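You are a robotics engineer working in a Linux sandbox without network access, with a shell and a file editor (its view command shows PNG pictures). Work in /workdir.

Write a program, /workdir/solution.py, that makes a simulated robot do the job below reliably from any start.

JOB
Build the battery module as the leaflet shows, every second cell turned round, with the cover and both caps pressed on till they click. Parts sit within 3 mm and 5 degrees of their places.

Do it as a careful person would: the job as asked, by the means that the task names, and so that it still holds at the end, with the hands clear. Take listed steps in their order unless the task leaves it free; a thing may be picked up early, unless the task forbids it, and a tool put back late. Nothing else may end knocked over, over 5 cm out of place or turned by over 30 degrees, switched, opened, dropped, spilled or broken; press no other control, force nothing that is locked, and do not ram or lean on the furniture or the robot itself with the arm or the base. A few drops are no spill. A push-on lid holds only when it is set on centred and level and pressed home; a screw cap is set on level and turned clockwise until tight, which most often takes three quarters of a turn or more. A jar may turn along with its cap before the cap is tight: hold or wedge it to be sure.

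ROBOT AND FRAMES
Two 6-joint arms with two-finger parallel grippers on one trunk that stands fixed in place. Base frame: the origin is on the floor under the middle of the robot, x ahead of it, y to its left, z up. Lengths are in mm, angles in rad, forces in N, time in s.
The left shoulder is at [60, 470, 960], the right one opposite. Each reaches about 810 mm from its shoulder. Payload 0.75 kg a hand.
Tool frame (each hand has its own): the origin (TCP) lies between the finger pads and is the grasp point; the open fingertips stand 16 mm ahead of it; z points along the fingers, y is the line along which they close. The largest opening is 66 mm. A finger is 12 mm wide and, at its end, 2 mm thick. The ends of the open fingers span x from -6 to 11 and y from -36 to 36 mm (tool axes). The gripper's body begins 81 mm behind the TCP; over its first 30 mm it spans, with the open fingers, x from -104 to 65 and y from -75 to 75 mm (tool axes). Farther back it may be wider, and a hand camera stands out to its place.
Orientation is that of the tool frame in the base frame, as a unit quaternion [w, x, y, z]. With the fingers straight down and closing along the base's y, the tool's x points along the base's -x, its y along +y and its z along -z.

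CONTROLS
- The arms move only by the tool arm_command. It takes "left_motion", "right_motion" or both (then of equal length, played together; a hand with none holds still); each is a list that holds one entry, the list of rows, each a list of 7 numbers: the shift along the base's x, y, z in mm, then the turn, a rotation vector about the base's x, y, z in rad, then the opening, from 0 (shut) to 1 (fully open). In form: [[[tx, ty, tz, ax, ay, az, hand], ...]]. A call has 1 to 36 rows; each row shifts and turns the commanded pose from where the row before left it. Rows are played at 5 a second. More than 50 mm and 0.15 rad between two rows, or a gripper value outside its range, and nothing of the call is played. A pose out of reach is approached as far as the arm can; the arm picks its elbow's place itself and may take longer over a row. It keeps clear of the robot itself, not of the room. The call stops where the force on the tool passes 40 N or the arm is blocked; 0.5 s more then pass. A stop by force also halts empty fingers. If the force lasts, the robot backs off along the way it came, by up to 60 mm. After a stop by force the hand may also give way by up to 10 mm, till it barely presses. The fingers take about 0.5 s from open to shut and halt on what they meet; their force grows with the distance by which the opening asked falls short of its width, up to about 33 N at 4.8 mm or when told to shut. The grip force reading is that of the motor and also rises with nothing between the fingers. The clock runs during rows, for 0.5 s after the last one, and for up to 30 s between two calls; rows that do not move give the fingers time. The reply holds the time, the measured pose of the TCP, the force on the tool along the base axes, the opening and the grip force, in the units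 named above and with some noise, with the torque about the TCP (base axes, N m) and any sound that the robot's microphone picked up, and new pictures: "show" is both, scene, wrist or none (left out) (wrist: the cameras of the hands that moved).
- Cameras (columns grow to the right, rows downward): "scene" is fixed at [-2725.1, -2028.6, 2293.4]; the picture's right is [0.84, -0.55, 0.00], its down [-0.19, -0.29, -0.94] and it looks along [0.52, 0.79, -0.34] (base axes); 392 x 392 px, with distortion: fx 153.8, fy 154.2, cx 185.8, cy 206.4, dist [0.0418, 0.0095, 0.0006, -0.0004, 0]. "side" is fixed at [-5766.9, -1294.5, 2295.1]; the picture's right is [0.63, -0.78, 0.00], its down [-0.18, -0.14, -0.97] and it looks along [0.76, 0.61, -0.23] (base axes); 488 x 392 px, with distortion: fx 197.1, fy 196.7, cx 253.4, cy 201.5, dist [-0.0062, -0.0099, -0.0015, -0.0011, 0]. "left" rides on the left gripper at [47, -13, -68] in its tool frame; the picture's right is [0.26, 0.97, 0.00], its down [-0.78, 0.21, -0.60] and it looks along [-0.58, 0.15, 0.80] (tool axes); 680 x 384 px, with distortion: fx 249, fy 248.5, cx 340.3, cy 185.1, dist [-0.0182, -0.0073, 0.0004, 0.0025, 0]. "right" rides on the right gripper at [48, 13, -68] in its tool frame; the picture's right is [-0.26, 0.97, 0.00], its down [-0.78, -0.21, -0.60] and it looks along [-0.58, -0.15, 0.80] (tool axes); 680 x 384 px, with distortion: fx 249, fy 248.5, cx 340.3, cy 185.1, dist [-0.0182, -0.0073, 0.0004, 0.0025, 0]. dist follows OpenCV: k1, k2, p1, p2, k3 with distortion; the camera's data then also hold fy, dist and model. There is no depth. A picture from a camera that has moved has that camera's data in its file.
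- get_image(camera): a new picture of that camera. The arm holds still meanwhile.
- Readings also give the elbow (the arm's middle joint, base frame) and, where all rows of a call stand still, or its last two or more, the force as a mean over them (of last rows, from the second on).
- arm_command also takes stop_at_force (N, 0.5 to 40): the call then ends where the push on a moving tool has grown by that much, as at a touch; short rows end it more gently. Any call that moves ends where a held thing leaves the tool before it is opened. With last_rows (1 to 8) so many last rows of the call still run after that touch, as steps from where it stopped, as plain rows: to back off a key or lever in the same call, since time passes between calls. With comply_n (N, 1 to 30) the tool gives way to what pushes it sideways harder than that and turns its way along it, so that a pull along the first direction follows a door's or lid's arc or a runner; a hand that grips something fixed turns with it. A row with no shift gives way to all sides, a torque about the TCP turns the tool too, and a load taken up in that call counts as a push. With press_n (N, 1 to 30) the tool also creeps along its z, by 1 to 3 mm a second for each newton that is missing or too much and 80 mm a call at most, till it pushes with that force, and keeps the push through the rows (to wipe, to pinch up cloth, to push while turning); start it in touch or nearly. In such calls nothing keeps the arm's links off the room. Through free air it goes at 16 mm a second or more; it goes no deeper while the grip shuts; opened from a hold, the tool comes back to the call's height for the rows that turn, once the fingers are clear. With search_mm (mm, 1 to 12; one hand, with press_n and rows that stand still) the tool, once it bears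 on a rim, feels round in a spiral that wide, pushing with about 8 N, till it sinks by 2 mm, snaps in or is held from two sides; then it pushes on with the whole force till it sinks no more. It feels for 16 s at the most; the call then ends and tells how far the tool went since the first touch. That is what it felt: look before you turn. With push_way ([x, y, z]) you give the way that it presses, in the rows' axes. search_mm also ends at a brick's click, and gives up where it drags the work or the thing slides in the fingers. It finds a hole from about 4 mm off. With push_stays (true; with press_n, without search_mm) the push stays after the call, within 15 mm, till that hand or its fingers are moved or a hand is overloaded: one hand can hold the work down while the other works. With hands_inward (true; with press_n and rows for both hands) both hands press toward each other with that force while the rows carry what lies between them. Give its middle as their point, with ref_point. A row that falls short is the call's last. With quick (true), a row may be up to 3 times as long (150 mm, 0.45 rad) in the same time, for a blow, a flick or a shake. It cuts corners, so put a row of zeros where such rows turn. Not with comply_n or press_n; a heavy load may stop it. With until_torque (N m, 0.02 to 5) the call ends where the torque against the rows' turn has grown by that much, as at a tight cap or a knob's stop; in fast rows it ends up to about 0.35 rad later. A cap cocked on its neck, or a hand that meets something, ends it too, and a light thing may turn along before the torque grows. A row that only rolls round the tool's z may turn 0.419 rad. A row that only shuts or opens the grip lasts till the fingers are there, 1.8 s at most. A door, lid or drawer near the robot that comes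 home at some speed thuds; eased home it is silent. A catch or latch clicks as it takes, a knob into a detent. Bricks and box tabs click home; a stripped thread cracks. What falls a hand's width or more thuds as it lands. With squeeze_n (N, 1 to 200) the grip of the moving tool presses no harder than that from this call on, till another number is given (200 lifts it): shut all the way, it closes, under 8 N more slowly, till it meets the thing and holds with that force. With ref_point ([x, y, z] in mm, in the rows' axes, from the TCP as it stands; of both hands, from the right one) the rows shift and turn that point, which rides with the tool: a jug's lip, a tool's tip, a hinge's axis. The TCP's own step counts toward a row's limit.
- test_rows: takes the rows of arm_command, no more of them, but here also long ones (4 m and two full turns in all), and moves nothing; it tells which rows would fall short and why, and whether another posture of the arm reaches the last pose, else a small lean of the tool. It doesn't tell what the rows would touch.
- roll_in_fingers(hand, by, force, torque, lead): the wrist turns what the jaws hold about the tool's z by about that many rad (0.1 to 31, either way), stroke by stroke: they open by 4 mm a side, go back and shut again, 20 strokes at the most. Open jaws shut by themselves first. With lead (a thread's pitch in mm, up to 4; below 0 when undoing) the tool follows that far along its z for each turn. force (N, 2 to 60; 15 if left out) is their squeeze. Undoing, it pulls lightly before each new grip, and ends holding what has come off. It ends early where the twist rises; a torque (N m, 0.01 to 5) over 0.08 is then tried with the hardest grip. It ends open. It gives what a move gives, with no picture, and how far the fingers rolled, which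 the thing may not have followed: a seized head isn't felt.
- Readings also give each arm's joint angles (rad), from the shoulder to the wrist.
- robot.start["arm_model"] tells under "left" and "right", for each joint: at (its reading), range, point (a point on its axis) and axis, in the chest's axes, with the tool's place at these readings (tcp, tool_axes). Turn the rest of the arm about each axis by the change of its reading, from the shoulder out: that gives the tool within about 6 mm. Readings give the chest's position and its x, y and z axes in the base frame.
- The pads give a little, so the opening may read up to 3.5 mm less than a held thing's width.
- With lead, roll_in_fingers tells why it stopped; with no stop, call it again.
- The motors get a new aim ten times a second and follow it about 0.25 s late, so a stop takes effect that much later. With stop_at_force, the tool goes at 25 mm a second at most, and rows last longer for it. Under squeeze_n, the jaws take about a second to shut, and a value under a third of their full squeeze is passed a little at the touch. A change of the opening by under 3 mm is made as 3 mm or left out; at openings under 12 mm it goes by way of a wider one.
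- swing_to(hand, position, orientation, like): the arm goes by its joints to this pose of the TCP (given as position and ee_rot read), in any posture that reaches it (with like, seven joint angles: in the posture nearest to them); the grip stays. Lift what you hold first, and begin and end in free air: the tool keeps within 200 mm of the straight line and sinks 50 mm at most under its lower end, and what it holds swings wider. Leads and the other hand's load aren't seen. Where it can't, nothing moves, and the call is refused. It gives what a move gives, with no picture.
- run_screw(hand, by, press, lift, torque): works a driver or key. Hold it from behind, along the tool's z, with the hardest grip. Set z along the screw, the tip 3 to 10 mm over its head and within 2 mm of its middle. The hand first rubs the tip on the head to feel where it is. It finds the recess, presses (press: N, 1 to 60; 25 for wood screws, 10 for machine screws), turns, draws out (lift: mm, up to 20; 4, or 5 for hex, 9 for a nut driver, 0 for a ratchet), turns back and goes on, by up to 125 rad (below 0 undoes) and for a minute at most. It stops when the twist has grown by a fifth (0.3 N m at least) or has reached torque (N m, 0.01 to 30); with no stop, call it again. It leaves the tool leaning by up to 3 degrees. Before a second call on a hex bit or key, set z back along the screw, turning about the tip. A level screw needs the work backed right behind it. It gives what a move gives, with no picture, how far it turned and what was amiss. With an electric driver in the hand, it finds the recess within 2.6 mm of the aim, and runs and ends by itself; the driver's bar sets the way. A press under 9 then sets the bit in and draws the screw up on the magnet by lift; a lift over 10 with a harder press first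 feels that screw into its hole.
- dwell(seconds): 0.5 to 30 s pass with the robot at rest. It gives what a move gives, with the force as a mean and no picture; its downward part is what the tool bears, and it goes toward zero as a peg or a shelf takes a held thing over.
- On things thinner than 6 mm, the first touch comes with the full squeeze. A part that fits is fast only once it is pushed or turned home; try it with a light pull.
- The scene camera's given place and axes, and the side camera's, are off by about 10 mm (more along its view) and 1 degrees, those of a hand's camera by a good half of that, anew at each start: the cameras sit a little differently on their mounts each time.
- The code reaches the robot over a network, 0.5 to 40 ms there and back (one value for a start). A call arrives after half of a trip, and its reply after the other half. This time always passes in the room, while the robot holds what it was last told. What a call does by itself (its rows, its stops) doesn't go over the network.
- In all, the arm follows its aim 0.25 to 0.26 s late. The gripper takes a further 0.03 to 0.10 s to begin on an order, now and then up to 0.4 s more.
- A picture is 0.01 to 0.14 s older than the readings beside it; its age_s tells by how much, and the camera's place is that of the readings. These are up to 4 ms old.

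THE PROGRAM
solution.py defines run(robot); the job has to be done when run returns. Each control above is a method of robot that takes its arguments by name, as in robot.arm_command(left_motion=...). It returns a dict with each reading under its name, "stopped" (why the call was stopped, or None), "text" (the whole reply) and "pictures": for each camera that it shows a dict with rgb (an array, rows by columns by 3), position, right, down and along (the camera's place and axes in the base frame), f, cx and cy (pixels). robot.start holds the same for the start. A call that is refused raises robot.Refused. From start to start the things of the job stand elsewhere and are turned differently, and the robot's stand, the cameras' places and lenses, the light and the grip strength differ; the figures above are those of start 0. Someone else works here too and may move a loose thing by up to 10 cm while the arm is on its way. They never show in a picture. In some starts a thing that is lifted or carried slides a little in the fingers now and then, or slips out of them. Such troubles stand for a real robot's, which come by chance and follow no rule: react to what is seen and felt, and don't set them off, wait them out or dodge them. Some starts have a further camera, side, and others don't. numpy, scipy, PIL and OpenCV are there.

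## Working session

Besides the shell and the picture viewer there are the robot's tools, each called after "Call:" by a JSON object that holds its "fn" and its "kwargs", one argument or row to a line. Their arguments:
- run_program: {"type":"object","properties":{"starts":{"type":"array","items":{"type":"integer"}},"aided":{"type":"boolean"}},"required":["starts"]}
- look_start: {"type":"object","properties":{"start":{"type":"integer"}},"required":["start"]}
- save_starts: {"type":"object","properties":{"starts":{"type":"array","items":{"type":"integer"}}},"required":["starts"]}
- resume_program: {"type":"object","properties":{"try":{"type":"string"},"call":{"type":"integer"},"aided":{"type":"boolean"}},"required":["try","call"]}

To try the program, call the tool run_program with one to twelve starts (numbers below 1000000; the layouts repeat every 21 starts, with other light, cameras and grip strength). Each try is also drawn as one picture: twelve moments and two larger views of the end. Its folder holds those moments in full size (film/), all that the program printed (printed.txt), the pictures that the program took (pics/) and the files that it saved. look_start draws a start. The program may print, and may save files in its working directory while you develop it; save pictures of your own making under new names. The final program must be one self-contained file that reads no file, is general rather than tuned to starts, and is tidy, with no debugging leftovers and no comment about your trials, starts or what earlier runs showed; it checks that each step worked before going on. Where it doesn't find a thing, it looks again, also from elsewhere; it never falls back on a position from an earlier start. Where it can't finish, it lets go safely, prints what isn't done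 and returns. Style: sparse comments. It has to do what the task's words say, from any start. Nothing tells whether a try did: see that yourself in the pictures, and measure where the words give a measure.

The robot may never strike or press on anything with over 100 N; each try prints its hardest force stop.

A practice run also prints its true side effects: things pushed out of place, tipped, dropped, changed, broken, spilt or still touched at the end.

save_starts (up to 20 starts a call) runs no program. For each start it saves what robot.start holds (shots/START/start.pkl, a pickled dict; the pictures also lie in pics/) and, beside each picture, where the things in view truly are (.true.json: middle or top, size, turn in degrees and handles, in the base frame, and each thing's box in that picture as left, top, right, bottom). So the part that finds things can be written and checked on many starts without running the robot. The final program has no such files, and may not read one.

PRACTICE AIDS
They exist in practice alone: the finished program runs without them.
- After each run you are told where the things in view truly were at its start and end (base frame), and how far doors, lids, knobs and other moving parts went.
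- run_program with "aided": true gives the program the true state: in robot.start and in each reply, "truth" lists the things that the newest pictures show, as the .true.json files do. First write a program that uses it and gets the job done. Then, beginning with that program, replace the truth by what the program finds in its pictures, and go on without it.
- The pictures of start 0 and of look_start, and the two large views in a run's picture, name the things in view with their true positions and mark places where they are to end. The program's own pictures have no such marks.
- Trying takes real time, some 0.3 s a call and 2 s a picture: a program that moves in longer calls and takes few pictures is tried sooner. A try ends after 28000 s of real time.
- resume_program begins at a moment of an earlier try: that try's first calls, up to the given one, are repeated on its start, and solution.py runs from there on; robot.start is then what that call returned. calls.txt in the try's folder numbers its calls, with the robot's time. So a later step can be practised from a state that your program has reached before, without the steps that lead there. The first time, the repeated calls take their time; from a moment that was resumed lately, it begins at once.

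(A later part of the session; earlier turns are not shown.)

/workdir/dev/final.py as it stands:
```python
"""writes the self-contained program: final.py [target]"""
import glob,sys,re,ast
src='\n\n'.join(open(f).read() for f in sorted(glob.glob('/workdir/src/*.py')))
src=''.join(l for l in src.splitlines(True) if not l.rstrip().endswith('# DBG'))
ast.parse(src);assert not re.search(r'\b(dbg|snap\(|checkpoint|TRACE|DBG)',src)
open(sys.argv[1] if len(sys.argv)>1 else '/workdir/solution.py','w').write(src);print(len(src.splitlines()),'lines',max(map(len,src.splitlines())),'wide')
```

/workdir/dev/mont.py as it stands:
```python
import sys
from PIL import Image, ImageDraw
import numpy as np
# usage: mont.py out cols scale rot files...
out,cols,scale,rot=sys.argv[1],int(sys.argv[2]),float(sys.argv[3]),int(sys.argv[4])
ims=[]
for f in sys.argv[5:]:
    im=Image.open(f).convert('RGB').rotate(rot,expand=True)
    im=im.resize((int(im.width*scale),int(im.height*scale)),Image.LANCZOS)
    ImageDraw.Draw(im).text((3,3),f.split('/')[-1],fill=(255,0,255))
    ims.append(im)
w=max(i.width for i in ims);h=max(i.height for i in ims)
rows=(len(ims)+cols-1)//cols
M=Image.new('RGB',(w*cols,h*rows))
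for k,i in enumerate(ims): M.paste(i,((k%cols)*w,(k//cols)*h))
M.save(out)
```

```bash
cd /workdir; cat src/e_arm.py
```

```text
# ---------------------------------------------------------------- arms

OPEN = 66.0
STIFFNESS = np.array([43.0, 265.0, 227.0, 90.0, 75.0, 90.0])
PLAYS = np.array([(-2.5, 0, -1.5, -3, -3.8, -3), (2.5, 0, 11.5, 3, 2.5, 3)]) * 1e-3
SAG = np.array([0, 0, 1.3, 11, 15, 0]) * 1e-3  # rad for each N m of weight
JITTER = np.array([1.3, 2.2, 2.5, 5.0, 5.0, 4.0]) * 1e-3
STRENGTH, RESERVE = 17.3, 1.0  # the torque, in N m, up to which the shoulder rises readily, and what more it may
SUBSETS = [np.flatnonzero(bits) for bits in itertools.product((0, 1), repeat=6)][1:]


def stairs(before, path, dragging):
    """Postures, and whether each is a stair.

    With the arm nearly straight, the friction of shoulder and elbow turning against each other
    reads as a collision. There they take turns, the rising one first unless the table is to bear the load.
    """
    for q in path:
        d = q - before
        if min(q[2], before[2]) < (1.2 if dragging else 0.95) and d[1] * d[2] < 0 and min(abs(d[1]), abs(d[2])) > 3e-4:
            half, waiting = before + d / 2, 1 + int((d[2] > 0) != dragging)
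            half[[waiting, 3 - waiting]] = before[waiting], q[3 - waiting]
            half[4] -= (half[1] + half[2] - before[1] - before[2] - (d[1] + d[2]) / 2) * np.cos(q[3])
            yield half, True
            yield q, True
        else:
            yield q, False
        before = q


class Arm:
    """One arm: its calibration, and joint-level control that allows for sag and friction."""

    def __init__(self, robot, side):
        self.robot, self.side = robot, side
        self.errors = np.zeros(18)  # base pose, joint offsets, tool pose
        self.opening, self.strength = 1.0, STRENGTH
        self.learnt = np.zeros((2, 6))
        self.take(robot.start)
        self.aim, self.lost = self.q.copy(), True
        self.held, self.snaps = None, 0
        self.gains = white_balance(robot.start["pictures"][side]["rgb"])
        view = View(robot.start["pictures"][side], self.gains)
        self.told_mount = inv(self.read) @ view.read
        self.mount, self.mount_match = view.find_mount(self.told_mount, self.width)

    def take(self, reply):
        side = self.side
        q = np.array(reply[side + "_joint angles"])[[0, 1, 3, 4, 5, 6]] * SIGN[side]
        w, x, y, z = reply[side + "_ee_rot"]
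        self.read = frame(reply[side + "_position"], Rotation.from_quat([x, y, z, w]).as_matrix())
        T, axes, points = chain(q)  # the tool's position is read more finely than the joints
        J = np.vstack([np.cross(axes, T[:3, 3] - points).T / 160, axes.T])
        r = np.r_[(self.read[:3, 3] - SHOULDER[side] - T[:3, 3]) / 160, rotvec(self.read[:3, :3] @ T[:3, :3].T)]
        self.q = q + np.linalg.solve(J.T @ J + np.eye(6), J.T @ r)
        self.width = reply[side + "_width"]
        self.force = np.array(reply.get(side + "_mean force", reply[side + "_wrist_force"]))
        self.reply = reply

    def call(self, control, **arguments):
        try:
            self.take(getattr(self.robot, control)(**arguments))
        except self.robot.Refused as refusal:
            raise Trouble(str(refusal)) from refusal
        self.snaps += "snap" in self.reply["text"]

    def base(self):
        return shifted(exp(self.errors[:6]), SHOULDER[self.side])

    def pose(self, q):
        return self.base() @ chain(q + self.errors[6:12])[0] @ exp(self.errors[12:])

    def forearm(self, q):
        q = q + self.errors[6:12]
        return self.base() @ frame(chain(q)[2][..., 3, :], turn(2, q[..., 0]) @ turn(1, q[..., 1] + q[..., 2]))

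    def joints(self, T):
        return inverse(inv(self.base()) @ T @ inv(exp(self.errors[12:]))) - self.errors[6:12]

    def tool(self):
        return self.pose(self.q)

    def view(self):
        view = View(self.reply["pictures"][self.side], self.gains)
        view.free &= view.outside_fingers(self.mount, self.width)
        view.q = inverse(frame(self.read[:3, 3] - SHOULDER[self.side], (view.read @ inv(self.told_mount))[:3, :3]))
        return view

    def jacobian(self, q, point):
        _, axes, points = chain(q + self.errors[6:12])
        base = self.base()
        axes = axes @ base[:3, :3].T
        return np.vstack([np.cross(axes, point - apply(base, points)).T, axes.T])

    def weight(self):
        return self.held.weight if self.held else 0.0

    def overload(self, q, weight):
        """How much more torque it takes to raise the shoulder with this weight in the hand than there is."""
        return np.maximum(shoulder_torque(q, weight)[1] - self.strength, 0) * (weight > 0)

    def borne(self, q, dragging):
        """The weight that the arm bears; when dragging, the table bears what is too much for the shoulder."""
        empty, each = shoulder_torque(q, 0)[1], shoulder_torque(q, 1)[1] - shoulder_torque(q, 0)[1]
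        return np.clip((self.strength - 0.5 - empty) / each, 0, self.weight()) if dragging else self.weight()

    def lag(self, q, way, dragging=False):
        """How far each joint is off its command while it moves the given way (1, -1, or 0 for at ease)."""
        weight = self.borne(q, dragging)
        sag = self.jacobian(q, self.pose(q)[:3, 3])[2] * -1e-3 * (weight + 3) * SAG
        edges = PLAYS + sag + np.outer((-0.33, 0.33), np.abs(sag))
        edges[:, 1] = np.array(shoulder_torque(q, weight)) / STIFFNESS[1]
        forward, backward = edges + self.learnt
        return forward * (1 + way) / 2 + backward * (1 - way) / 2

    def play(self, aims, rest=1, look=False):
        """Commands these joint angles one after the other, a row each or more."""
        rows, before = [], self.aim
        for aim in aims:
            for n in itertools.count(1):
                T = chain(np.linspace(before, aim, n + 1))[0]
                steps = [np.r_[b[:3, 3] - a[:3, 3], rotvec(b[:3, :3] @ a[:3, :3].T)] for a, b in zip(T, T[1:])]
                if all(norm(s[:3]) < 48 and norm(s[3:]) < 0.145 for s in steps):
                    break
            rows += zip(steps, np.linspace(before, aim, n + 1)[1:])
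            before = aim
        rows += [(np.zeros(6), before)] * rest
        for i in range(0, len(rows), 36):
            part = rows[i:i + 36]
            motion = [[[float(v) for v in step] + [float(self.opening)] for step, _ in part]]
            show = "wrist" if look and i + 36 >= len(rows) else "none"
            TRACE["aims"] = self.side, self.weight(), self.learnt.copy(), self.q, self.aim, np.array([a for _, a in part])  # DBG
            self.call("arm_command", show=show, **{self.side + "_motion": motion})
            self.aim = part[-1][1]
            if self.reply["stopped"] or "out of reach" in self.reply["text"]:
                self.aim, self.lost = self.q - np.clip(0, self.lag(self.q, 1), self.lag(self.q, -1)), True
                return False
        return True

    def swing(self, q):
        """Goes by the joints to an absolute command."""
        aim = q - self.lag(q, 0)
        T = shifted(chain(aim)[0], SHOULDER[self.side])
        x, y, z, w = Rotation.from_matrix(T[:3, :3]).as_quat().tolist()
        like = np.insert(aim * SIGN[self.side], 2, 0).tolist()
        self.call("swing_to", hand=self.side, position=T[:3, 3].tolist(), orientation=[w, x, y, z], like=like)
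        self.aim, self.lost = aim, bool(self.reply["stopped"])

    def anchor(self):
        """Commands the present posture afresh, since shifts add up to a drift and a stop resets the command."""
        with suppress(Trouble):
            self.swing(self.q)

    def follow(self, path, learn=0.0, rest=0, look=False, dragging=False):
        """Runs along a list of joint angles, leading each joint by its friction, and eases off at the end."""
        if self.lost:
            self.anchor()
        aims, at, last = [], self.q, np.zeros(6)
        for q, stair in stairs(self.q, np.minimum(path, HIGH), dragging):
            way = np.sign(q - at) * (np.abs(q - at) > 3e-4)
            at, last = np.where(way, q, at), np.where(way, way, last)
            lead = np.where((way == 0) & stair & [0, 1, 1, 0, 0, 0], -0.3 * last, last)
            aims += [at - self.lag(q, lead, dragging)] * (3 if stair else 1)
        aims += aims[-1:] * 2 + [at - self.lag(at, 0, dragging)]
        if np.abs(at - self.q).max() < 0.04:
            aims = np.where(last == 0, self.aim, aims)
        start = self.q
        done = self.play(aims, rest, look)
        needed = shoulder_torque(self.q, self.weight())[1]
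        if self.weight() and not dragging and self.q[1] > at[1] + 0.02 and 0 < self.strength - needed < 2:
            self.strength = max(needed - 0.6, STRENGTH - 2.5)
            dbg("weak", self.strength)  # DBG
        elif done and learn and not self.lost:
            miss = np.clip(self.q - at, -0.012, 0.012)
            change = np.where(np.abs(self.q - start) < 5e-4, miss - 1e-3 * last, learn * miss)
            for j in np.flatnonzero(last):
                self.learnt[int(last[j] < 0), j] += change[j]
            self.learnt = np.clip(self.learnt, -0.015, 0.015)
        return done

    def glide(self, legs, speed=40.0, dragging=False, **options):
        """Runs along legs of joint angles, easing into and out of each; speed is in mm a row."""
        path = []
        for leg in legs:
            change = np.diff(leg, axis=0)
            spare = np.maximum(self.strength + 1.2 - shoulder_torque(leg[1:], self.borne(leg[1:], dragging))[1], 0.8)
            steps = np.max([norm(np.diff(self.pose(leg)[:, :3, 3], axis=0)), 330 * np.abs(change).max(1),
                            -100 * speed * change[:, 1] / spare], 0)
            s = np.r_[0, np.cumsum(steps)]
            if s[-1] > 0.5:
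                u = np.linspace(0, 1, int(1.4 * s[-1] / speed) + 3)[1:]
                u = s[-1] * (0.4 * u + 0.3 - 0.3 * np.cos(np.pi * u))
                path += list(np.transpose([np.interp(u, s, q) for q in leg.T]))
        return self.follow(path or [self.q], dragging=dragging, **options)

    def dip(self, depth):
        """Lowers the hand by the shoulder alone, which keeps it from straying sideways."""
        angle = -depth / self.jacobian(self.q, self.tool()[:3, 3])[2, 1]
        return self.follow([self.q + angle * s * np.eye(6)[1] for s in (1 / 3, 2 / 3, 1)])

    def lean(self, q, tip, force):
        """Bears straight down with this force on what the tip touched in the posture q, and resists its sliding."""
        point = apply(self.pose(q), tip)
        J = self.jacobian(q, point)
        slid = np.clip((apply(self.tool(), tip) - point) * (1, 1, 0), -5, 5)
        aim = q - self.lag(q, 0) - J[2] * force * 1e-3 / STIFFNESS - np.linalg.solve(J, np.r_[1.5 * slid, 0, 0, 0]) * (force > 0)
        return self.play(np.linspace(self.aim, aim, 5)[1:], 4)

    def grip(self, width, rows=4, look=False):
        self.opening = np.clip(width / OPEN, 0, 1)
        return self.play([], rows, look)

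    def holds(self):
        return self.width > max((self.held.width - 5) * self.held.firm, 0.6)

    def error(self, goal, held):
        return log(inv(goal) @ self.tool() @ held)

    def settle(self, goal, held, tolerance, tries=10):
        """Nudges single joints till the frame held (in the tool) lies at the goal within the tolerance."""
        tolerance = np.array(tolerance, float)
        for _ in range(tries):
            e = self.error(goal, held) / tolerance
            if np.abs(e).max() < 1:
                return True
            J = np.kron(np.eye(2), goal[:3, :3].T) @ self.jacobian(self.q, goal[:3, 3]) / tolerance[:, None]
            best, weak = (e @ e, None), self.overload(self.q, self.weight()) > RESERVE
            for use in SUBSETS:
                A = J[:, use]
                step = -np.linalg.solve(A.T @ A + 300 * np.eye(len(use)), A.T @ e)
                cost = ((e + A @ step) ** 2).sum() + 0.3 * ((A * JITTER[use]) ** 2).sum() + 300 * step @ step
                step = np.bincount(use, step, 6)
                if cost < best[0] and np.abs(step).max() > 5e-4 and not (weak and step[1] < 0):
                    best = cost, step
            if best[1] is None or not self.follow([self.q + best[1]], learn=0.4):
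                break
        return np.abs(self.error(goal, held) / tolerance).max() < 1
```

```bash
cd /workdir; cat runs/052_start3002/pics/199_right.json | head -c 600; echo; wc -l runs/052_start3002/calls.txt; ls runs/052_start3002/pics | tail -2; sed -n 1,400p runs/052_start3002/calls.txt | grep -n swing | tr '\n' ';'; tail -3 runs/052_start3002/calls.txt; cat dev/tr.py | head -40
```

```text
{"position": [582.8, -238.0, 902.0], "right": [-0.6377, 0.7474, 0.1863], "down": [0.2224, -0.0529, 0.9736], "along": [0.7375, 0.6622, -0.1324], "f": 249.0, "cx": 340.3, "cy": 185.1, "fy": 248.5, "dist": [-0.0182, -0.0073, 0.0004, 0.0025, 0], "model": "radial", "age_s": 0.128}
233 runs/052_start3002/calls.txt
272_right.json
272_right.png
1:1 2.0 s swing_to;2:2 3.9 s swing_to;25:25 117.1 s swing_to;50:50 191.1 s swing_to;67:67 242.9 s swing_to;105:105 336.9 s swing_to;118:118 359.9 s swing_to;123:123 381.4 s swing_to;138:138 433.1 s swing_to;164:164 503.5 s swing_to;171:171 521.0 s swing_to;231 795.5 s arm_command
232 802.6 s arm_command
233 804.2 s arm_command
"""per-call joint trace: tr.py run lo hi"""
import sys
sys.path.insert(0,'/workdir');sys.path.insert(0,'/workdir/dev')
from main import *
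from data import *
f=lambda v:' '.join('%4.0f'%x for x in v)
for n,k,kw,r,A in trace(sys.argv[1]):
    if not int(sys.argv[2])<=n<=int(sys.argv[3]): continue
    if A is None: print(n,k);continue
    side=A[0];q=qread(r,side);a=A[5];i=max(len(a)-2,0)
    print(n,side[0],'%2d'%len(a),'dq',f((q-A[3])*1e3),'| q-lead',f((q-a[i])*1e3),'| q-aim',f((q-a[-1])*1e3),'| F',f(r[side+'_wrist_force']),'STOP' if r['stopped'] else '')
    last=A,q
print('q',last[1].round(2),'learnt',f(last[0][2][0]*1e3),'/',f(last[0][2][1]*1e3))
```

```bash
cd /workdir; cat runs/052_start3006/printed.txt; ls runs/052_start3006/pics | grep png | tail -42 | tr '\n' ' '; ls runs/052_start3006/film
```

```text
Stopped: no black cap found
Not done: black cap, red cap
397_right.png 402_right.png 405_right.png 411_right.png 421_right.png 426_right.png 431_right.png 432_right.png 439_right.png 449_right.png 453_right.png 464_right.png 468_right.png 477_right.png 494_right.png 499_left.png 504_left.png 506_left.png 525_left.png 540_right.png 542_right.png 544_right.png 546_right.png 548_right.png 550_right.png 555_left.png 559_right.png 561_right.png 563_right.png 567_left.png 571_right.png 575_left.png 579_right.png 582_right.png 584_right.png 587_left.png 590_right.png 593_left.png 597_right.png 600_left.png 603_right.png 606_left.png 00_0s.png
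01_45s.png
02_123s.png
03_179s.png
04_261s.png
05_376s.png
06_576s.png
07_801s.png
08_989s.png
09_1176s.png
10_1474s.png
11_1694s.png
```

```bash
cd /workdir; P=runs/052_start3006/pics; python3 dev/mont.py /tmp/m.png 3 0.75 0 $P/494_right.png $P/499_left.png $P/504_left.png $P/506_left.png $P/525_left.png $P/540_right.png $P/542_right.png $P/544_right.png $P/546_right.png; grep -n swing runs/052_start3006/calls.txt | tail -3; tail -75 runs/052_start3006/calls.txt | awk '{printf "%s:%s ", $1,$2}'
```

```text
374:374 1055.8 s swing_to
400:400 1131.8 s swing_to
444:444 1266.1 s swing_to
475:1408.3 476:1409.6 477:1411.3 478:1413.4 479:1415.6 480:1417.7 481:1419.6 482:1427.9 483:1429.3 484:1430.8 485:1433.9 486:1435.1 487:1442.1 488:1443.2 489:1448.0 490:1449.2 491:1459.7 492:1460.8 493:1464.8 494:1465.9 495:1474.5 496:1482.2 497:1483.3 498:1484.5 499:1493.2 500:1494.3 501:1500.1 502:1501.2 503:1506.1 504:1507.2 505:1510.9 506:1512.0 507:1518.8 508:1526.5 509:1528.4 510:1529.6 511:1538.4 512:1540.3 513:1547.7 514:1548.8 515:1557.6 516:1565.2 517:1566.3 518:1574.8 519:1582.5 520:1586.0 521:1587.2 522:1596.3 523:1599.4 524:1600.5 525:1604.1 526:1605.2 527:1613.0 528:1616.3 529:1617.4 530:1621.4 531:1624.7 532:1625.9 533:1630.8 534:1637.8 535:1638.9 536:1646.6 537:1653.2 538:1654.3 539:1661.6 540:1667.0 541:1668.1 542:1674.8 543:1677.6 544:1678.7 545:1682.1 546:1686.4 547:1687.5 548:1692.8 549:1694.4 
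```

View /tmp/m.png

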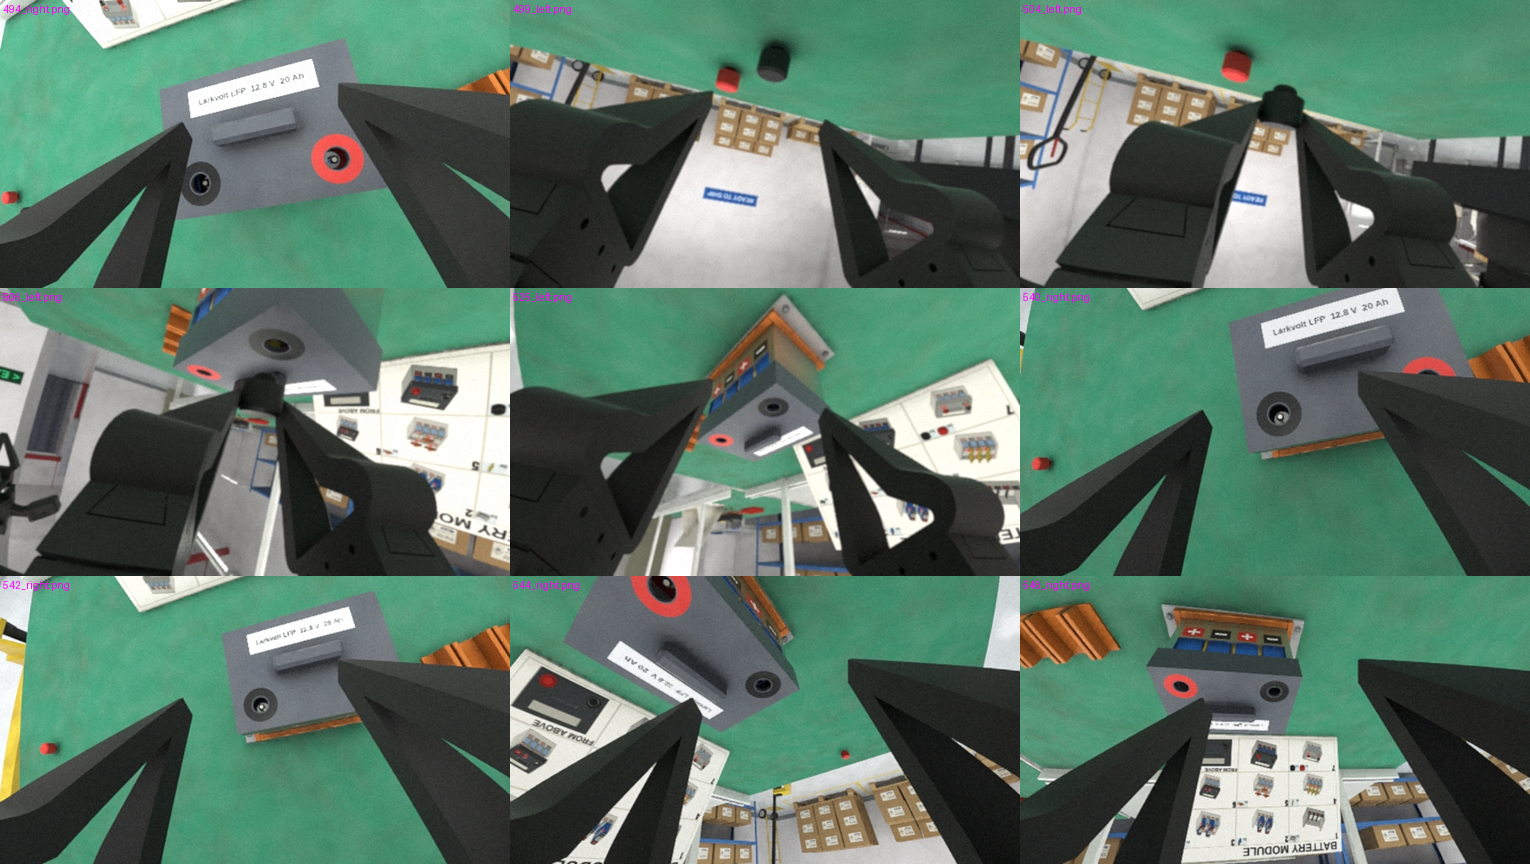

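```bash
cd /workdir; sed -n 443,484p runs/052_start3006/calls.txt | awk '{printf "%s:%s ", $1,$2}'; echo; cat src/h_steps.py; cat dev/sol_one.py; sed -n 1,200p dev/shim.py
```

```text
443:1265.4 444:1266.1 445:1267.5 446:1269.0 447:1271.3 448:1273.4 449:1275.3 450:1277.9 451:1286.3 452:1291.7 453:1301.6 454:1309.3 455:1317.0 456:1324.7 457:1332.5 458:1338.8 459:1342.8 460:1347.5 461:1351.5 462:1355.7 463:1359.6 464:1363.8 465:1365.9 466:1368.2 467:1372.4 468:1380.2 469:1382.5 470:1384.4 471:1393.5 472:1399.7 473:1404.8 474:1406.3 475:1408.3 476:1409.6 477:1411.3 478:1413.4 479:1415.6 480:1417.7 481:1419.6 482:1427.9 483:1429.3 484:1430.8 
# ---------------------------------------------------------------- the leaflet's steps

FLOOR, RIB, WASHER, COVER, HOLE = 5.0, 25.0, 104.0, 92.2, 27.0
# A narrow on a part's way down: its height over the seat, the play along x and y, the drop that shows it is passed,
# and the shift along y and lean with which to meet it. In a snug one the part rubs, and may be let go to find its way.
Gate = namedtuple("Gate", "height x y drop shift lean snug", defaults=[3.5, 0, 0, False])
GATES = {"cell": [Gate(95, 3.0, 2.4), Gate(56, 2.6, 2.4), Gate(18, 2.6, 1.3, snug=True)],
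         "cell by the wall": [Gate(95, 3.0, 2.2, 3.5, -1.6, 0.015), Gate(56, 2.6, 2.2, 3.5, -0.8, 0.02),
                              Gate(18, 2.6, 1.4, 3.5, 0.5, 0.022, True)],
         "separator": [Gate(76.5, 3.0, 1.2), Gate(36, 2.8, 2.0)], "link": [Gate(12, 1.6, 1.6)],
         "cover": [Gate(8.2, 1.0, 2.0, 2.8)], "red cap": [Gate(6, 1.2, 1.2, 2.3)], "black cap": [Gate(6, 1.2, 1.2, 2.3)]}
CLICKING = ("cover", "red cap", "black cap")
HARDEST = {"cell": 16, "separator": 7, "link": 23}
TOPS = {"cell": 95.0, "separator": 93.2, "link": 16.0, "cover": 51.0, "red cap": 22.0, "black cap": 22.0}


class Step:
    """A part's place in the case's frame, and how far above it the fingers may let go.

    A part that sits on others follows them where they are a little off.
    """

    def __init__(self, name, kind, x, y, z, yaw, lifts=(0,), leans=(0,), on=()):
        self.name, self.kind, self.pose, self.lifts, self.leans, self.on = name, kind, planar(x, y, z, yaw), lifts, leans, on
        self.gates, self.thing, self.done = GATES[kind], None, False

    def place(self, world):
        return world.all("case")[0].pose @ self.pose

    def seat(self, world):
        place, shift = self.place(world), np.zeros(3)
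        for step in self.on:
            point = np.r_[self.pose[0, 3], step.pose[1, 3] if len(self.on) > 1 else self.pose[1, 3], self.pose[2, 3]]
            shift += apply(step.thing.pose @ inv(step.pose), point) - apply(place @ inv(self.pose), point)
        return shifted(place, np.clip(shift / max(len(self.on), 1), -2.5, 2.5) * (1, 1, 0))

    def goals(self, world):
        """The poses that would do, with a cost for those that lean."""
        turns = SHAPES[self.kind].turns or 12
        return [(self.seat(world) @ frame(R=turn(2, k * 2 * np.pi / turns) @ turn(0, a) @ turn(1, b)), 12 * (abs(a) + abs(b)))
                for k in range(turns) for a in self.leans for b in self.leans]

    def offset(self, world):
        """How far the part is from its place, in mm and rad, and how far it stands proud of it."""
        T = inv(self.place(world)) @ self.thing.pose
        yaw, turns = np.arctan2(T[1, 0], T[0, 0]), self.thing.shape.turns
        T = T @ planar(0, 0, 0, (wrap(yaw * turns) / turns if turns else 0) - yaw)
        shift = apply(T, self.thing.shape.middle) - self.thing.shape.middle
        return norm(shift), norm(rotvec(T[:3, :3])), shift[2]


def leaflet_steps():
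    slot = {k: (2.5 - k) * PITCH for k in (1, 2, 3, 4)}
    cells = {k: Step(f"cell {k}", "cell", 0, slot[k], FLOOR, 0 if k % 2 else np.pi, (0, 4, 8, 11, 14, 15.5)) for k in (1, 3, 2, 4)}
    cells[1].gates = cells[4].gates = GATES["cell by the wall"]
    separators = [Step(f"separator {k}", "separator", 0, (2 - k) * PITCH, RIB, 0, (0, 4, 8, 14, 20, 26)) for k in (1, 2, 3)]
    links = [Step(f"link {k}-{k + 1}", "link", POST if k % 2 else -POST, (2 - k) * PITCH, WASHER, np.pi / 2,
                  (0, 3, 5, 7), (0, -0.14, 0.14), (cells[k], cells[k + 1])) for k in (1, 3, 2)]
    cover = Step("cover", "cover", 0, 0, COVER, 0)
    caps = [Step(kind, kind, -POST, slot[k], COVER + HOLE, 0, on=(cover,)) for kind, k in (("black cap", 1), ("red cap", 4))]
    return [*cells.values(), *separators, *links, cover, *caps]
import sys
sys.path.insert(0,'/workdir/dev')
from shim import *
def run(robot):
    job,S,resumed=begin(robot)
    try:
        if not resumed: job.survey()
        step=next(s for s in job.steps if not s.done)
        job.world.fallen|=set(job.world.lacking())
        job.achieve(step)
        job.leave()
        dbg('FINISHED');print('finished')
    except Exception: dbg(traceback.format_exc());print(traceback.format_exc()[-40:])
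"""dev harness: logs calls, pickles checkpoints, saves overlays"""
import sys,pickle,time,os,re,glob,traceback,copy
os.environ.setdefault('OPENBLAS_NUM_THREADS','1')
sys.path.insert(0,'/workdir');sys.path.insert(0,'/workdir/dev')
import main
from main import *
from data import overlay,tpose,KIND
from PIL import Image
cv2.setNumThreads(1)
np.set_printoptions(precision=2,suppress=True,linewidth=220)
class Spy:
    def __init__(s,robot,n=0):
        s.r=robot;s.start=robot.start;s.n=n;s.Refused=robot.Refused;s.last=robot.start;s.newest=robot.start.get('truth')
    def __getattr__(s,k):
        f=getattr(s.r,k)
        def g(**kw):
            s.n+=1;r=f(**kw)
            if 'clock' in r: s.last=r
            t=r.get('text','')
            odd=[l for l in t.split('\n') if not re.match(r'(clock|left|right|chest|head|pictures|truth|stops so far|$)',l)]
            if odd or r.get('stopped'): dbg('  #',k,' | '.join(odd)[:170])
            with open('trace.pkl','ab') as fh: pickle.dump((s.n,k,kw,{a:b for a,b in r.items() if a not in('pictures','truth')},TRACE.pop('aims',None)),fh)
            if 'truth' in r and r.get('pictures'): s.newest=r['truth']
            return r
        return g
S=None;LOG=None;TRACE={}
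main.TRACE=TRACE
def fmt(x):
    if isinstance(x,np.ndarray) and x.shape==(6,): return '[%.1f %.1f %.1f | %.1f %.1f %.1f]'%(*x[:3],*np.degrees(x[3:]))
    if isinstance(x,np.ndarray): return '('+' '.join('%.1f'%v for v in x.ravel())+')'
    if isinstance(x,float): return '%.2f'%x
    if isinstance(x,tuple): return ' '.join(map(fmt,x))
    return str(x)
def dbg(*a):
    LOG.write(f"{S.n} "+' '.join(map(fmt,a))+'\n');LOG.flush()
def snap(view,items,tag):
    if os.environ.get('NOSNAP'): return
    os.makedirs('ov',exist_ok=True)
    Image.fromarray(np.hstack([np.uint8(view.image)[::-1,::-1],overlay(view,items)])).save(f'ov/{S.n:04d}_{tag}.jpg',quality=88)
    name={id(v):k for k,v in SHAPES.items()}
    pickle.dump(dict(picture=view.picture,free=np.packbits(view.free),pose=view.pose,items=[(name.get(id(s)),T) for s,T in items],truth=getattr(S,'newest',None)),open(f'ov/{S.n:04d}_{tag}.pkl','wb'))
def checkpoint(job,tag):
    keep=[(a,a.robot) for a in job.arms]
    for a in job.arms: a.robot=None
    os.makedirs('ck',exist_ok=True)
    pickle.dump((S.n,job),open(f"ck/{S.n:04d}_{S.last['clock']:.1f}.pkl",'wb'))
    for a,r in keep: a.robot=r
    dbg('==',tag,'t=%.0f cpu=%.0f %dMB'%(S.last['clock'],time.process_time(),__import__('resource').getrusage(0).ru_maxrss>>10))
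_vi=View.__init__
def _init(s,p,gains=None):
    gains=p.get("gains",np.ones(3)) if gains is None else gains
    _vi(s,p,gains);s.picture=dict(p,gains=gains)
View.__init__=_init
def true(step):
    """true pose of the step's part relative to its place"""
    tr=[tpose(t) for t in getattr(S,'newest',None) or [] if t['name'] in KIND]
    case=[T for k,T in tr if k=='case'];mine=[T for k,T in tr if k==step.kind]
    if not case or not mine: return '-'
    G=planar(*case[0][:3,3])@step.pose;T=min(mine,key=lambda T:norm((T-G)[:3,3]))
    return 'true',(T-G)[:3,3]
main.dbg,main.snap,main.checkpoint,main.true=dbg,snap,checkpoint,true
def begin(robot):
    global S,LOG
    LOG=open('log.txt','w');S=Spy(robot)
    if robot.start['clock']>1:
        st=os.getcwd().split('_start')[-1].split('_')[0]
        c=sorted(glob.glob(f"/workdir/runs/*_start{st}/ck/*_{robot.start['clock']:.1f}.pkl"))
        assert c,('no checkpoint',robot.start['clock'])
        S.n,job=pickle.load(open(c[0],'rb'))
        for a in job.arms:
            a.robot=S
            a.__dict__.pop('weight',None);a.__dict__.setdefault('strength',STRENGTH)
            if a.held: a.held.shape=SHAPES[a.held.kind];a.held.weight=WEIGHT.get(a.held.kind,0.)
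        job.__dict__.setdefault('eyes',[]);job.world.__dict__.setdefault('fallen',set())
        for a in job.arms: a.held and a.held.__dict__.setdefault('setbacks',0)
        for t in job.world.things: t.__dict__.setdefault('stray',False);t.__dict__.setdefault('spotted',0);t.__dict__.setdefault('start',None)
        fresh={s.name:s for s in leaflet_steps()}
        for s in job.steps: fresh[s.name].__dict__.update({k:v for k,v in s.__dict__.items() if k in KEEP})
        job.steps=list(fresh.values())
        for t in job.world.things: t.shape=SHAPES[t.kind];t.loose&=t.kind!='case'
        return job,S,True
    return Job(S),S,False
KEEP=('thing','done')
```

```bash
cd /workdir; cp solution.py /tmp/final_052_check.py; cmp /tmp/final_052.py /tmp/final_052_check.py && echo same; cat > dev/sol_peek.py <<'E'
import numpy as np
def run(robot):
    s=robot.start
    print(s['clock'],{k:s[k] for k in s if k.endswith(('position','width','force','ee_rot','angles')) and k.startswith('left')})
    r=robot.get_image(camera='left')
    for t in r.get('truth',[]):
        if 'cap' in t['name'] or 'cover' in t['name']: print(t['name'],t['centre'],t['tilt'])
E
cp dev/sol_peek.py solution.py
```

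```text
same
```

Call:
{"fn": "resume_program", "kwargs": {
  "try": "052_start3006",
  "call": 467,
  "aided": true
}}

```text
start 3006: the program ran to its end; ended at 1372 s after 1 calls; force stops 0; side effects: pm black on the floor; picture: runs/053_start3006/film.png
truly, at the start (base frame, mm): slim prismatic cell middle [704.0, -183.0, 795.0], turned 41.0 degrees; slim prismatic cell middle [595.0, 159.0, 795.0], turned -161.0 degrees; slim prismatic cell middle [491.0, 113.0, 795.0], turned -170.0 degrees; slim prismatic cell middle [435.0, 243.0, 795.0], turned 31.0 degrees; cell separator middle [540.0, -314.0, 792.0], turned -80.0 degrees; push-on link middle [518.0, -537.0, 748.0], turned -90.0 degrees; cell separator middle [551.0, -373.0, 792.0], turned -80.0 degrees; push-on link middle [386.0, -331.0, 748.0], turned 18.0 degrees; cell separator middle [561.0, -432.0, 792.0], turned -80.0 degrees; push-on link middle [433.0, -460.0, 748.0], turned 56.0 degrees; module cover middle [760.0, -400.0, 765.0], turned -133.0 degrees; black terminal cap middle [524.0, 362.0, 751.0], turned 180.0 degrees; red terminal cap middle [560.0, 423.0, 751.0], turned 134.0 degrees; module case middle [555.0, -100.0, 798.0], turned -90.0 degrees
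truly, at the end (base frame, mm): slim prismatic cell middle [555.0, -150.0, 808.0], turned 90.0 degrees; slim prismatic cell middle [555.0, -83.0, 808.0], turned 90.0 degrees; slim prismatic cell middle [556.0, -117.0, 808.0], turned -90.0 degrees; slim prismatic cell middle [555.0, -50.0, 808.0], turned -90.0 degrees; cell separator middle [556.0, -67.0, 819.0], turned -90.0 degrees; module cover middle [555.0, -100.0, 866.0], turned -90.0 degrees; module case middle [555.0, -100.0, 798.0], turned -90.0 degrees; separator stand middle [551.0, -373.0, 755.0], turned -80.0 degrees; leaflet middle [904.0, -29.0, 873.0], turned -90.0 degrees
1372.4 {'left_position': [481.7, -15.1, 900.1], 'left_ee_rot': [0.157, 0.515, 0.842, -0.031], 'left_wrist_force': [21.8, -25.8, 2.3], 'left_width': 30.2, 'left_grasp_force': 0.1, 'left_joint angles': [0.867, 0.963, 0.0, 0.581, -0.042, 1.278, -0.225]}
module cover [555.0, -100.0, 866.0] 0
black terminal cap [2549.0, -946.0, 12.0] 90
red terminal cap [560.0, 423.0, 751.0] 0
```

```bash
cd /workdir; cat > dev/sol_peek.py <<'E'
import numpy as np
def run(robot):
    s=robot.start
    print(s['clock'],{k:s[k] for k in s if k.endswith(('position','width','force','ee_rot','angles')) and k.startswith('left')},s.get('stopped'))
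    print([l for l in s.get('text','').split('\n') if not l.startswith(('left','right','chest','clock'))])
    r=robot.get_image(camera='left')
    for t in r.get('truth',[]):
        if 'cap' in t['name'] or 'cover' in t['name']: print(t['name'],t['centre'],t['tilt'])
E
cp dev/sol_peek.py solution.py
```

```text
(no output)
```

Call:
{"fn": "resume_program", "kwargs": {
  "try": "052_start3006",
  "call": 465,
  "aided": true
}}

```text
start 3006: the program ran to its end; ended at 1366 s after 1 calls; force stops 0; side effects: pm black is still touched; picture: runs/054_start3006/film.png
truly, at the start (base frame, mm): slim prismatic cell middle [704.0, -183.0, 795.0], turned 41.0 degrees; slim prismatic cell middle [595.0, 159.0, 795.0], turned -161.0 degrees; slim prismatic cell middle [491.0, 113.0, 795.0], turned -170.0 degrees; slim prismatic cell middle [435.0, 243.0, 795.0], turned 31.0 degrees; cell separator middle [540.0, -314.0, 792.0], turned -80.0 degrees; push-on link middle [518.0, -537.0, 748.0], turned -90.0 degrees; cell separator middle [551.0, -373.0, 792.0], turned -80.0 degrees; push-on link middle [386.0, -331.0, 748.0], turned 18.0 degrees; cell separator middle [561.0, -432.0, 792.0], turned -80.0 degrees; push-on link middle [433.0, -460.0, 748.0], turned 56.0 degrees; module cover middle [760.0, -400.0, 765.0], turned -133.0 degrees; black terminal cap middle [524.0, 362.0, 751.0], turned 180.0 degrees; red terminal cap middle [560.0, 423.0, 751.0], turned 134.0 degrees; module case middle [555.0, -100.0, 798.0], turned -90.0 degrees
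truly, at the end (base frame, mm): slim prismatic cell middle [555.0, -150.0, 808.0], turned 90.0 degrees; slim prismatic cell middle [555.0, -83.0, 808.0], turned 90.0 degrees; slim prismatic cell middle [556.0, -117.0, 808.0], turned -90.0 degrees; slim prismatic cell middle [555.0, -50.0, 808.0], turned -90.0 degrees; cell separator middle [556.0, -67.0, 819.0], turned -90.0 degrees; module cover middle [555.0, -100.0, 866.0], turned -90.0 degrees; black terminal cap middle [483.0, -13.0, 876.0], turned 26.0 degrees; module case middle [555.0, -100.0, 798.0], turned -90.0 degrees; separator stand middle [551.0, -373.0, 755.0], turned -80.0 degrees; leaflet middle [904.0, -29.0, 873.0], turned -90.0 degrees
1365.9 {'left_position': [483.7, -15.1, 891.2], 'left_ee_rot': [0.167, 0.516, 0.839, -0.032], 'left_wrist_force': [17.5, -20.9, 1.7], 'left_width': 22.3, 'left_grasp_force': 25.7, 'left_joint angles': [0.866, 0.942, 0.0, 0.658, -0.045, 1.203, -0.229]} None
['head pan, tilt: [-0.068, 0.716]']
module cover [555.0, -100.0, 866.0] 0
black terminal cap [483.0, -13.0, 876.0] 30
red terminal cap [560.0, 423.0, 751.0] 0
```

```bash
cd /workdir; cat dev/t_slip.py; cat dev/gt.py; cat dev/slips.py; cat dev/data.py
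```

```text
"""replay of the slip decisions in logged runs: t_slip.py 041 043 .."""
import sys;sys.path.insert(0,'/workdir/dev')
from zoom import *
import re
for run in sorted(sum([glob.glob(f'/workdir/runs/{r}_*') for r in sys.argv[1:]],[])):
    L=open(run+'/log.txt').read().split('\n');prev=None
    calls=sorted({int(l.split()[0]) for l in L if ' slip? ' in l})
    for n in calls:
        k0=max(i for i,l in enumerate(L) if ' slip? ' in l and int(l.split()[0])==n)
        g=[l for l in L[k0:] if ' grip ' in l][0]
        first=[l for l in L if ' slip? ' in l and int(l.split()[0])==n][0]
        before=[l for l in L[:k0] if ' grip ' in l or ' width ' in l][-1]
        v,items,d=load(f'{run.split("/")[-1]}:{n}_grip');k,T=items[0]
        x=np.array(re.findall(r'-?\d+\.\d+',g[g.index('['):g.index(']')]),float);x[3:]=np.radians(x[3:])
        T0=T@inv(exp(x));others=[(SHAPES[a],b) for a,b in items[1:] if a]
        f0=v.fit(SHAPES[k],T0,np.diag([.2,.2,.2,.005,.005,.005])**2,others,(3,));f1=v.fit(SHAPES[k],T,np.diag([.2,.2,.2,.005,.005,.005])**2,others,(3,))
        c=[t for t in d['truth'] if KIND.get(t['name'])==k];mid=apply(d['pose']@T,SHAPES[k].middle);mid0=apply(d['pose']@T0,SHAPES[k].middle)
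        m=min(c,key=lambda t:norm(t['centre']-mid)) if c else None
        tilt=lambda T:np.degrees(np.arccos(abs((d['pose']@T)[2,2])))
        print(run[-8:],n,k[:9],'first' if 'width' in before else 'later',first.split()[2],'old',f0 and '%.2f/%d'%(f0.match,f0.hits),'new',f1 and '%.2f/%d'%(f1.match,f1.hits),'d %.1f'%norm(mid-mid0),m and 'dz %.1f->%.1f tilt %.0f->%.0f true %s'%((mid0-m['centre'])[2],(mid-m['centre'])[2],tilt(T0),tilt(T),m.get('tilt')))
"""held part: estimate against truth at each grip snapshot. gt.py run [kind]"""
import sys;sys.path.insert(0,'/workdir/dev')
from data import *
for f in sorted(glob.glob(f'/workdir/runs/{sys.argv[1]}/ov/*_grip.pkl')):
    d=pickle.load(open(f,'rb'));k=d['items'][0][0];T=d['pose']@d['items'][0][1]
    if len(sys.argv)>2 and k!=sys.argv[2]: continue
    mid=apply(T,SHAPES[k].middle);c=[t for t in d['truth'] if KIND.get(t['name'])==k]
    if not c: print(f[-13:-9],k,'not in truth');continue
    m=min(c,key=lambda t:norm(t['centre']-mid));R=T[:3,:3]
    print(f[-13:-9],k,'est-true',(mid-m['centre']).round(1),'est lean',np.degrees([-R[1,2],R[0,2]]).round(1),'true tilt',m.get('tilt'),'z',round(mid[2]))
import sys,glob,re
for d in sorted(sum((glob.glob(f'/workdir/runs/{a}*_start*') for a in sys.argv[1:]),[])):
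    out=[];n=0
    for l in open(d+'/log.txt'):
        w=l.split()
        if len(w)>2 and w[1]=='pick': kind=w[2]
        if len(w)>2 and w[1]=='width': n+=1
        m=re.match(r'(\d+) grip (\S+) (\d+) \[(.*)\|(.*)\]',l)
        if m:
            p=[float(x) for x in (m[4]+m[5]).split()]
            if max(map(abs,p[:3]))>2.5 or max(map(abs,p[3:5]))>3: out.append(f"{m[1]}:{kind[:4]} m{m[2]}/{m[3]} x{p[0]:.0f} y{p[1]:.0f} z{p[2]:.0f} r{p[3]:.0f},{p[4]:.0f},{p[5]:.0f}")
        if 'DROPPED' in l: out.append(w[0]+':DROP '+w[2])
    print(d[-11:],n,'; '.join(out))
import sys,pickle,time,os; sys.path.insert(0,'/workdir'); sys.path.insert(0,'/workdir/dev')
import numpy as np
np.set_printoptions(precision=2,suppress=True,linewidth=200)
from main import *
from PIL import Image
KIND={'module case':'case','slim prismatic cell':'cell','push-on link':'link','red terminal cap':'red cap','black terminal cap':'black cap','module cover':'cover','cell separator':'separator','separator stand':'stand'}
def tpose(t):
    k=KIND[t['name']];return k,planar(t['centre'][0],t['centre'][1],t['foot_top_z'][0],np.radians(t['yaw']+(0 if k=='link' else 90)))
def overlay(v,items,sc=1,roi=None):
    im=cv2.resize(np.uint8(v.image),None,fx=sc,fy=sc,interpolation=cv2.INTER_CUBIC)
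    d,i,f=v.draw(items,np.zeros(2,int),v.size,sc);k=(f[:,0]*100+f[:,1]+np.round(f[:,2:]@[1.3,2.1,3.7])*1000)[i]
    im[(np.diff(k,axis=0,append=k[-1:])!=0)|(np.diff(k,axis=1,append=k[:,-1:])!=0)]=(255,0,255)
    im=im[::-1,::-1]
    if roi: im=im[roi[1]*sc:roi[3]*sc,roi[0]*sc:roi[2]*sc]
    return np.ascontiguousarray(im)
def montage(ims,cols,path='/tmp/m.png'):
    ims=list(ims)+[ims[0]*0]*(-len(ims)%cols)
    Image.fromarray(np.vstack([np.hstack(ims[i:i+cols]) for i in range(0,len(ims),cols)])).save(path)
import json,glob
def picture(path):
    d=json.load(open(path[:-4]+'.json'));d['rgb']=np.array(Image.open(path).convert('RGB'));return d
def ck(pattern):
    import main
    return pickle.load(open(sorted(glob.glob('/workdir/runs/'+pattern))[-1],'rb'))[1]
def view_of(job,path):
    arm=job.arms['right' in path.split('/')[-1]];v=View(picture(path));v.free&=v.outside_fingers(arm.mount,66)
    v.q=inverse(shifted(v.read@inv(arm.told_mount),-SHOULDER[arm.side]));v.pose=arm.pose(v.q)@arm.mount;return arm,v
def trace(run):
    import pickle
    out=[]
    with open(f'/workdir/runs/{run}/trace.pkl','rb') as f:
        while True:
            try: out.append(pickle.load(f))
            except EOFError: return out
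def qread(r,side):
    from main import SIGN,frame,Rotation,chain,SHOULDER,rotvec
    import numpy as np
    q=np.array(r[side+'_joint angles'])[[0,1,3,4,5,6]]*SIGN[side]
    w,x,y,z=r[side+'_ee_rot'];R=Rotation.from_quat([x,y,z,w]).as_matrix();T,axes,points=chain(q)
    J=np.vstack([np.cross(axes,T[:3,3]-points).T/160,axes.T]);e=np.r_[(np.array(r[side+'_position'])-SHOULDER[side]-T[:3,3])/160,rotvec(R@T[:3,:3].T)]
    return q+np.linalg.solve(J.T@J+np.eye(6),J.T@e)
import main as _m;_m.Arm.gains=1
```

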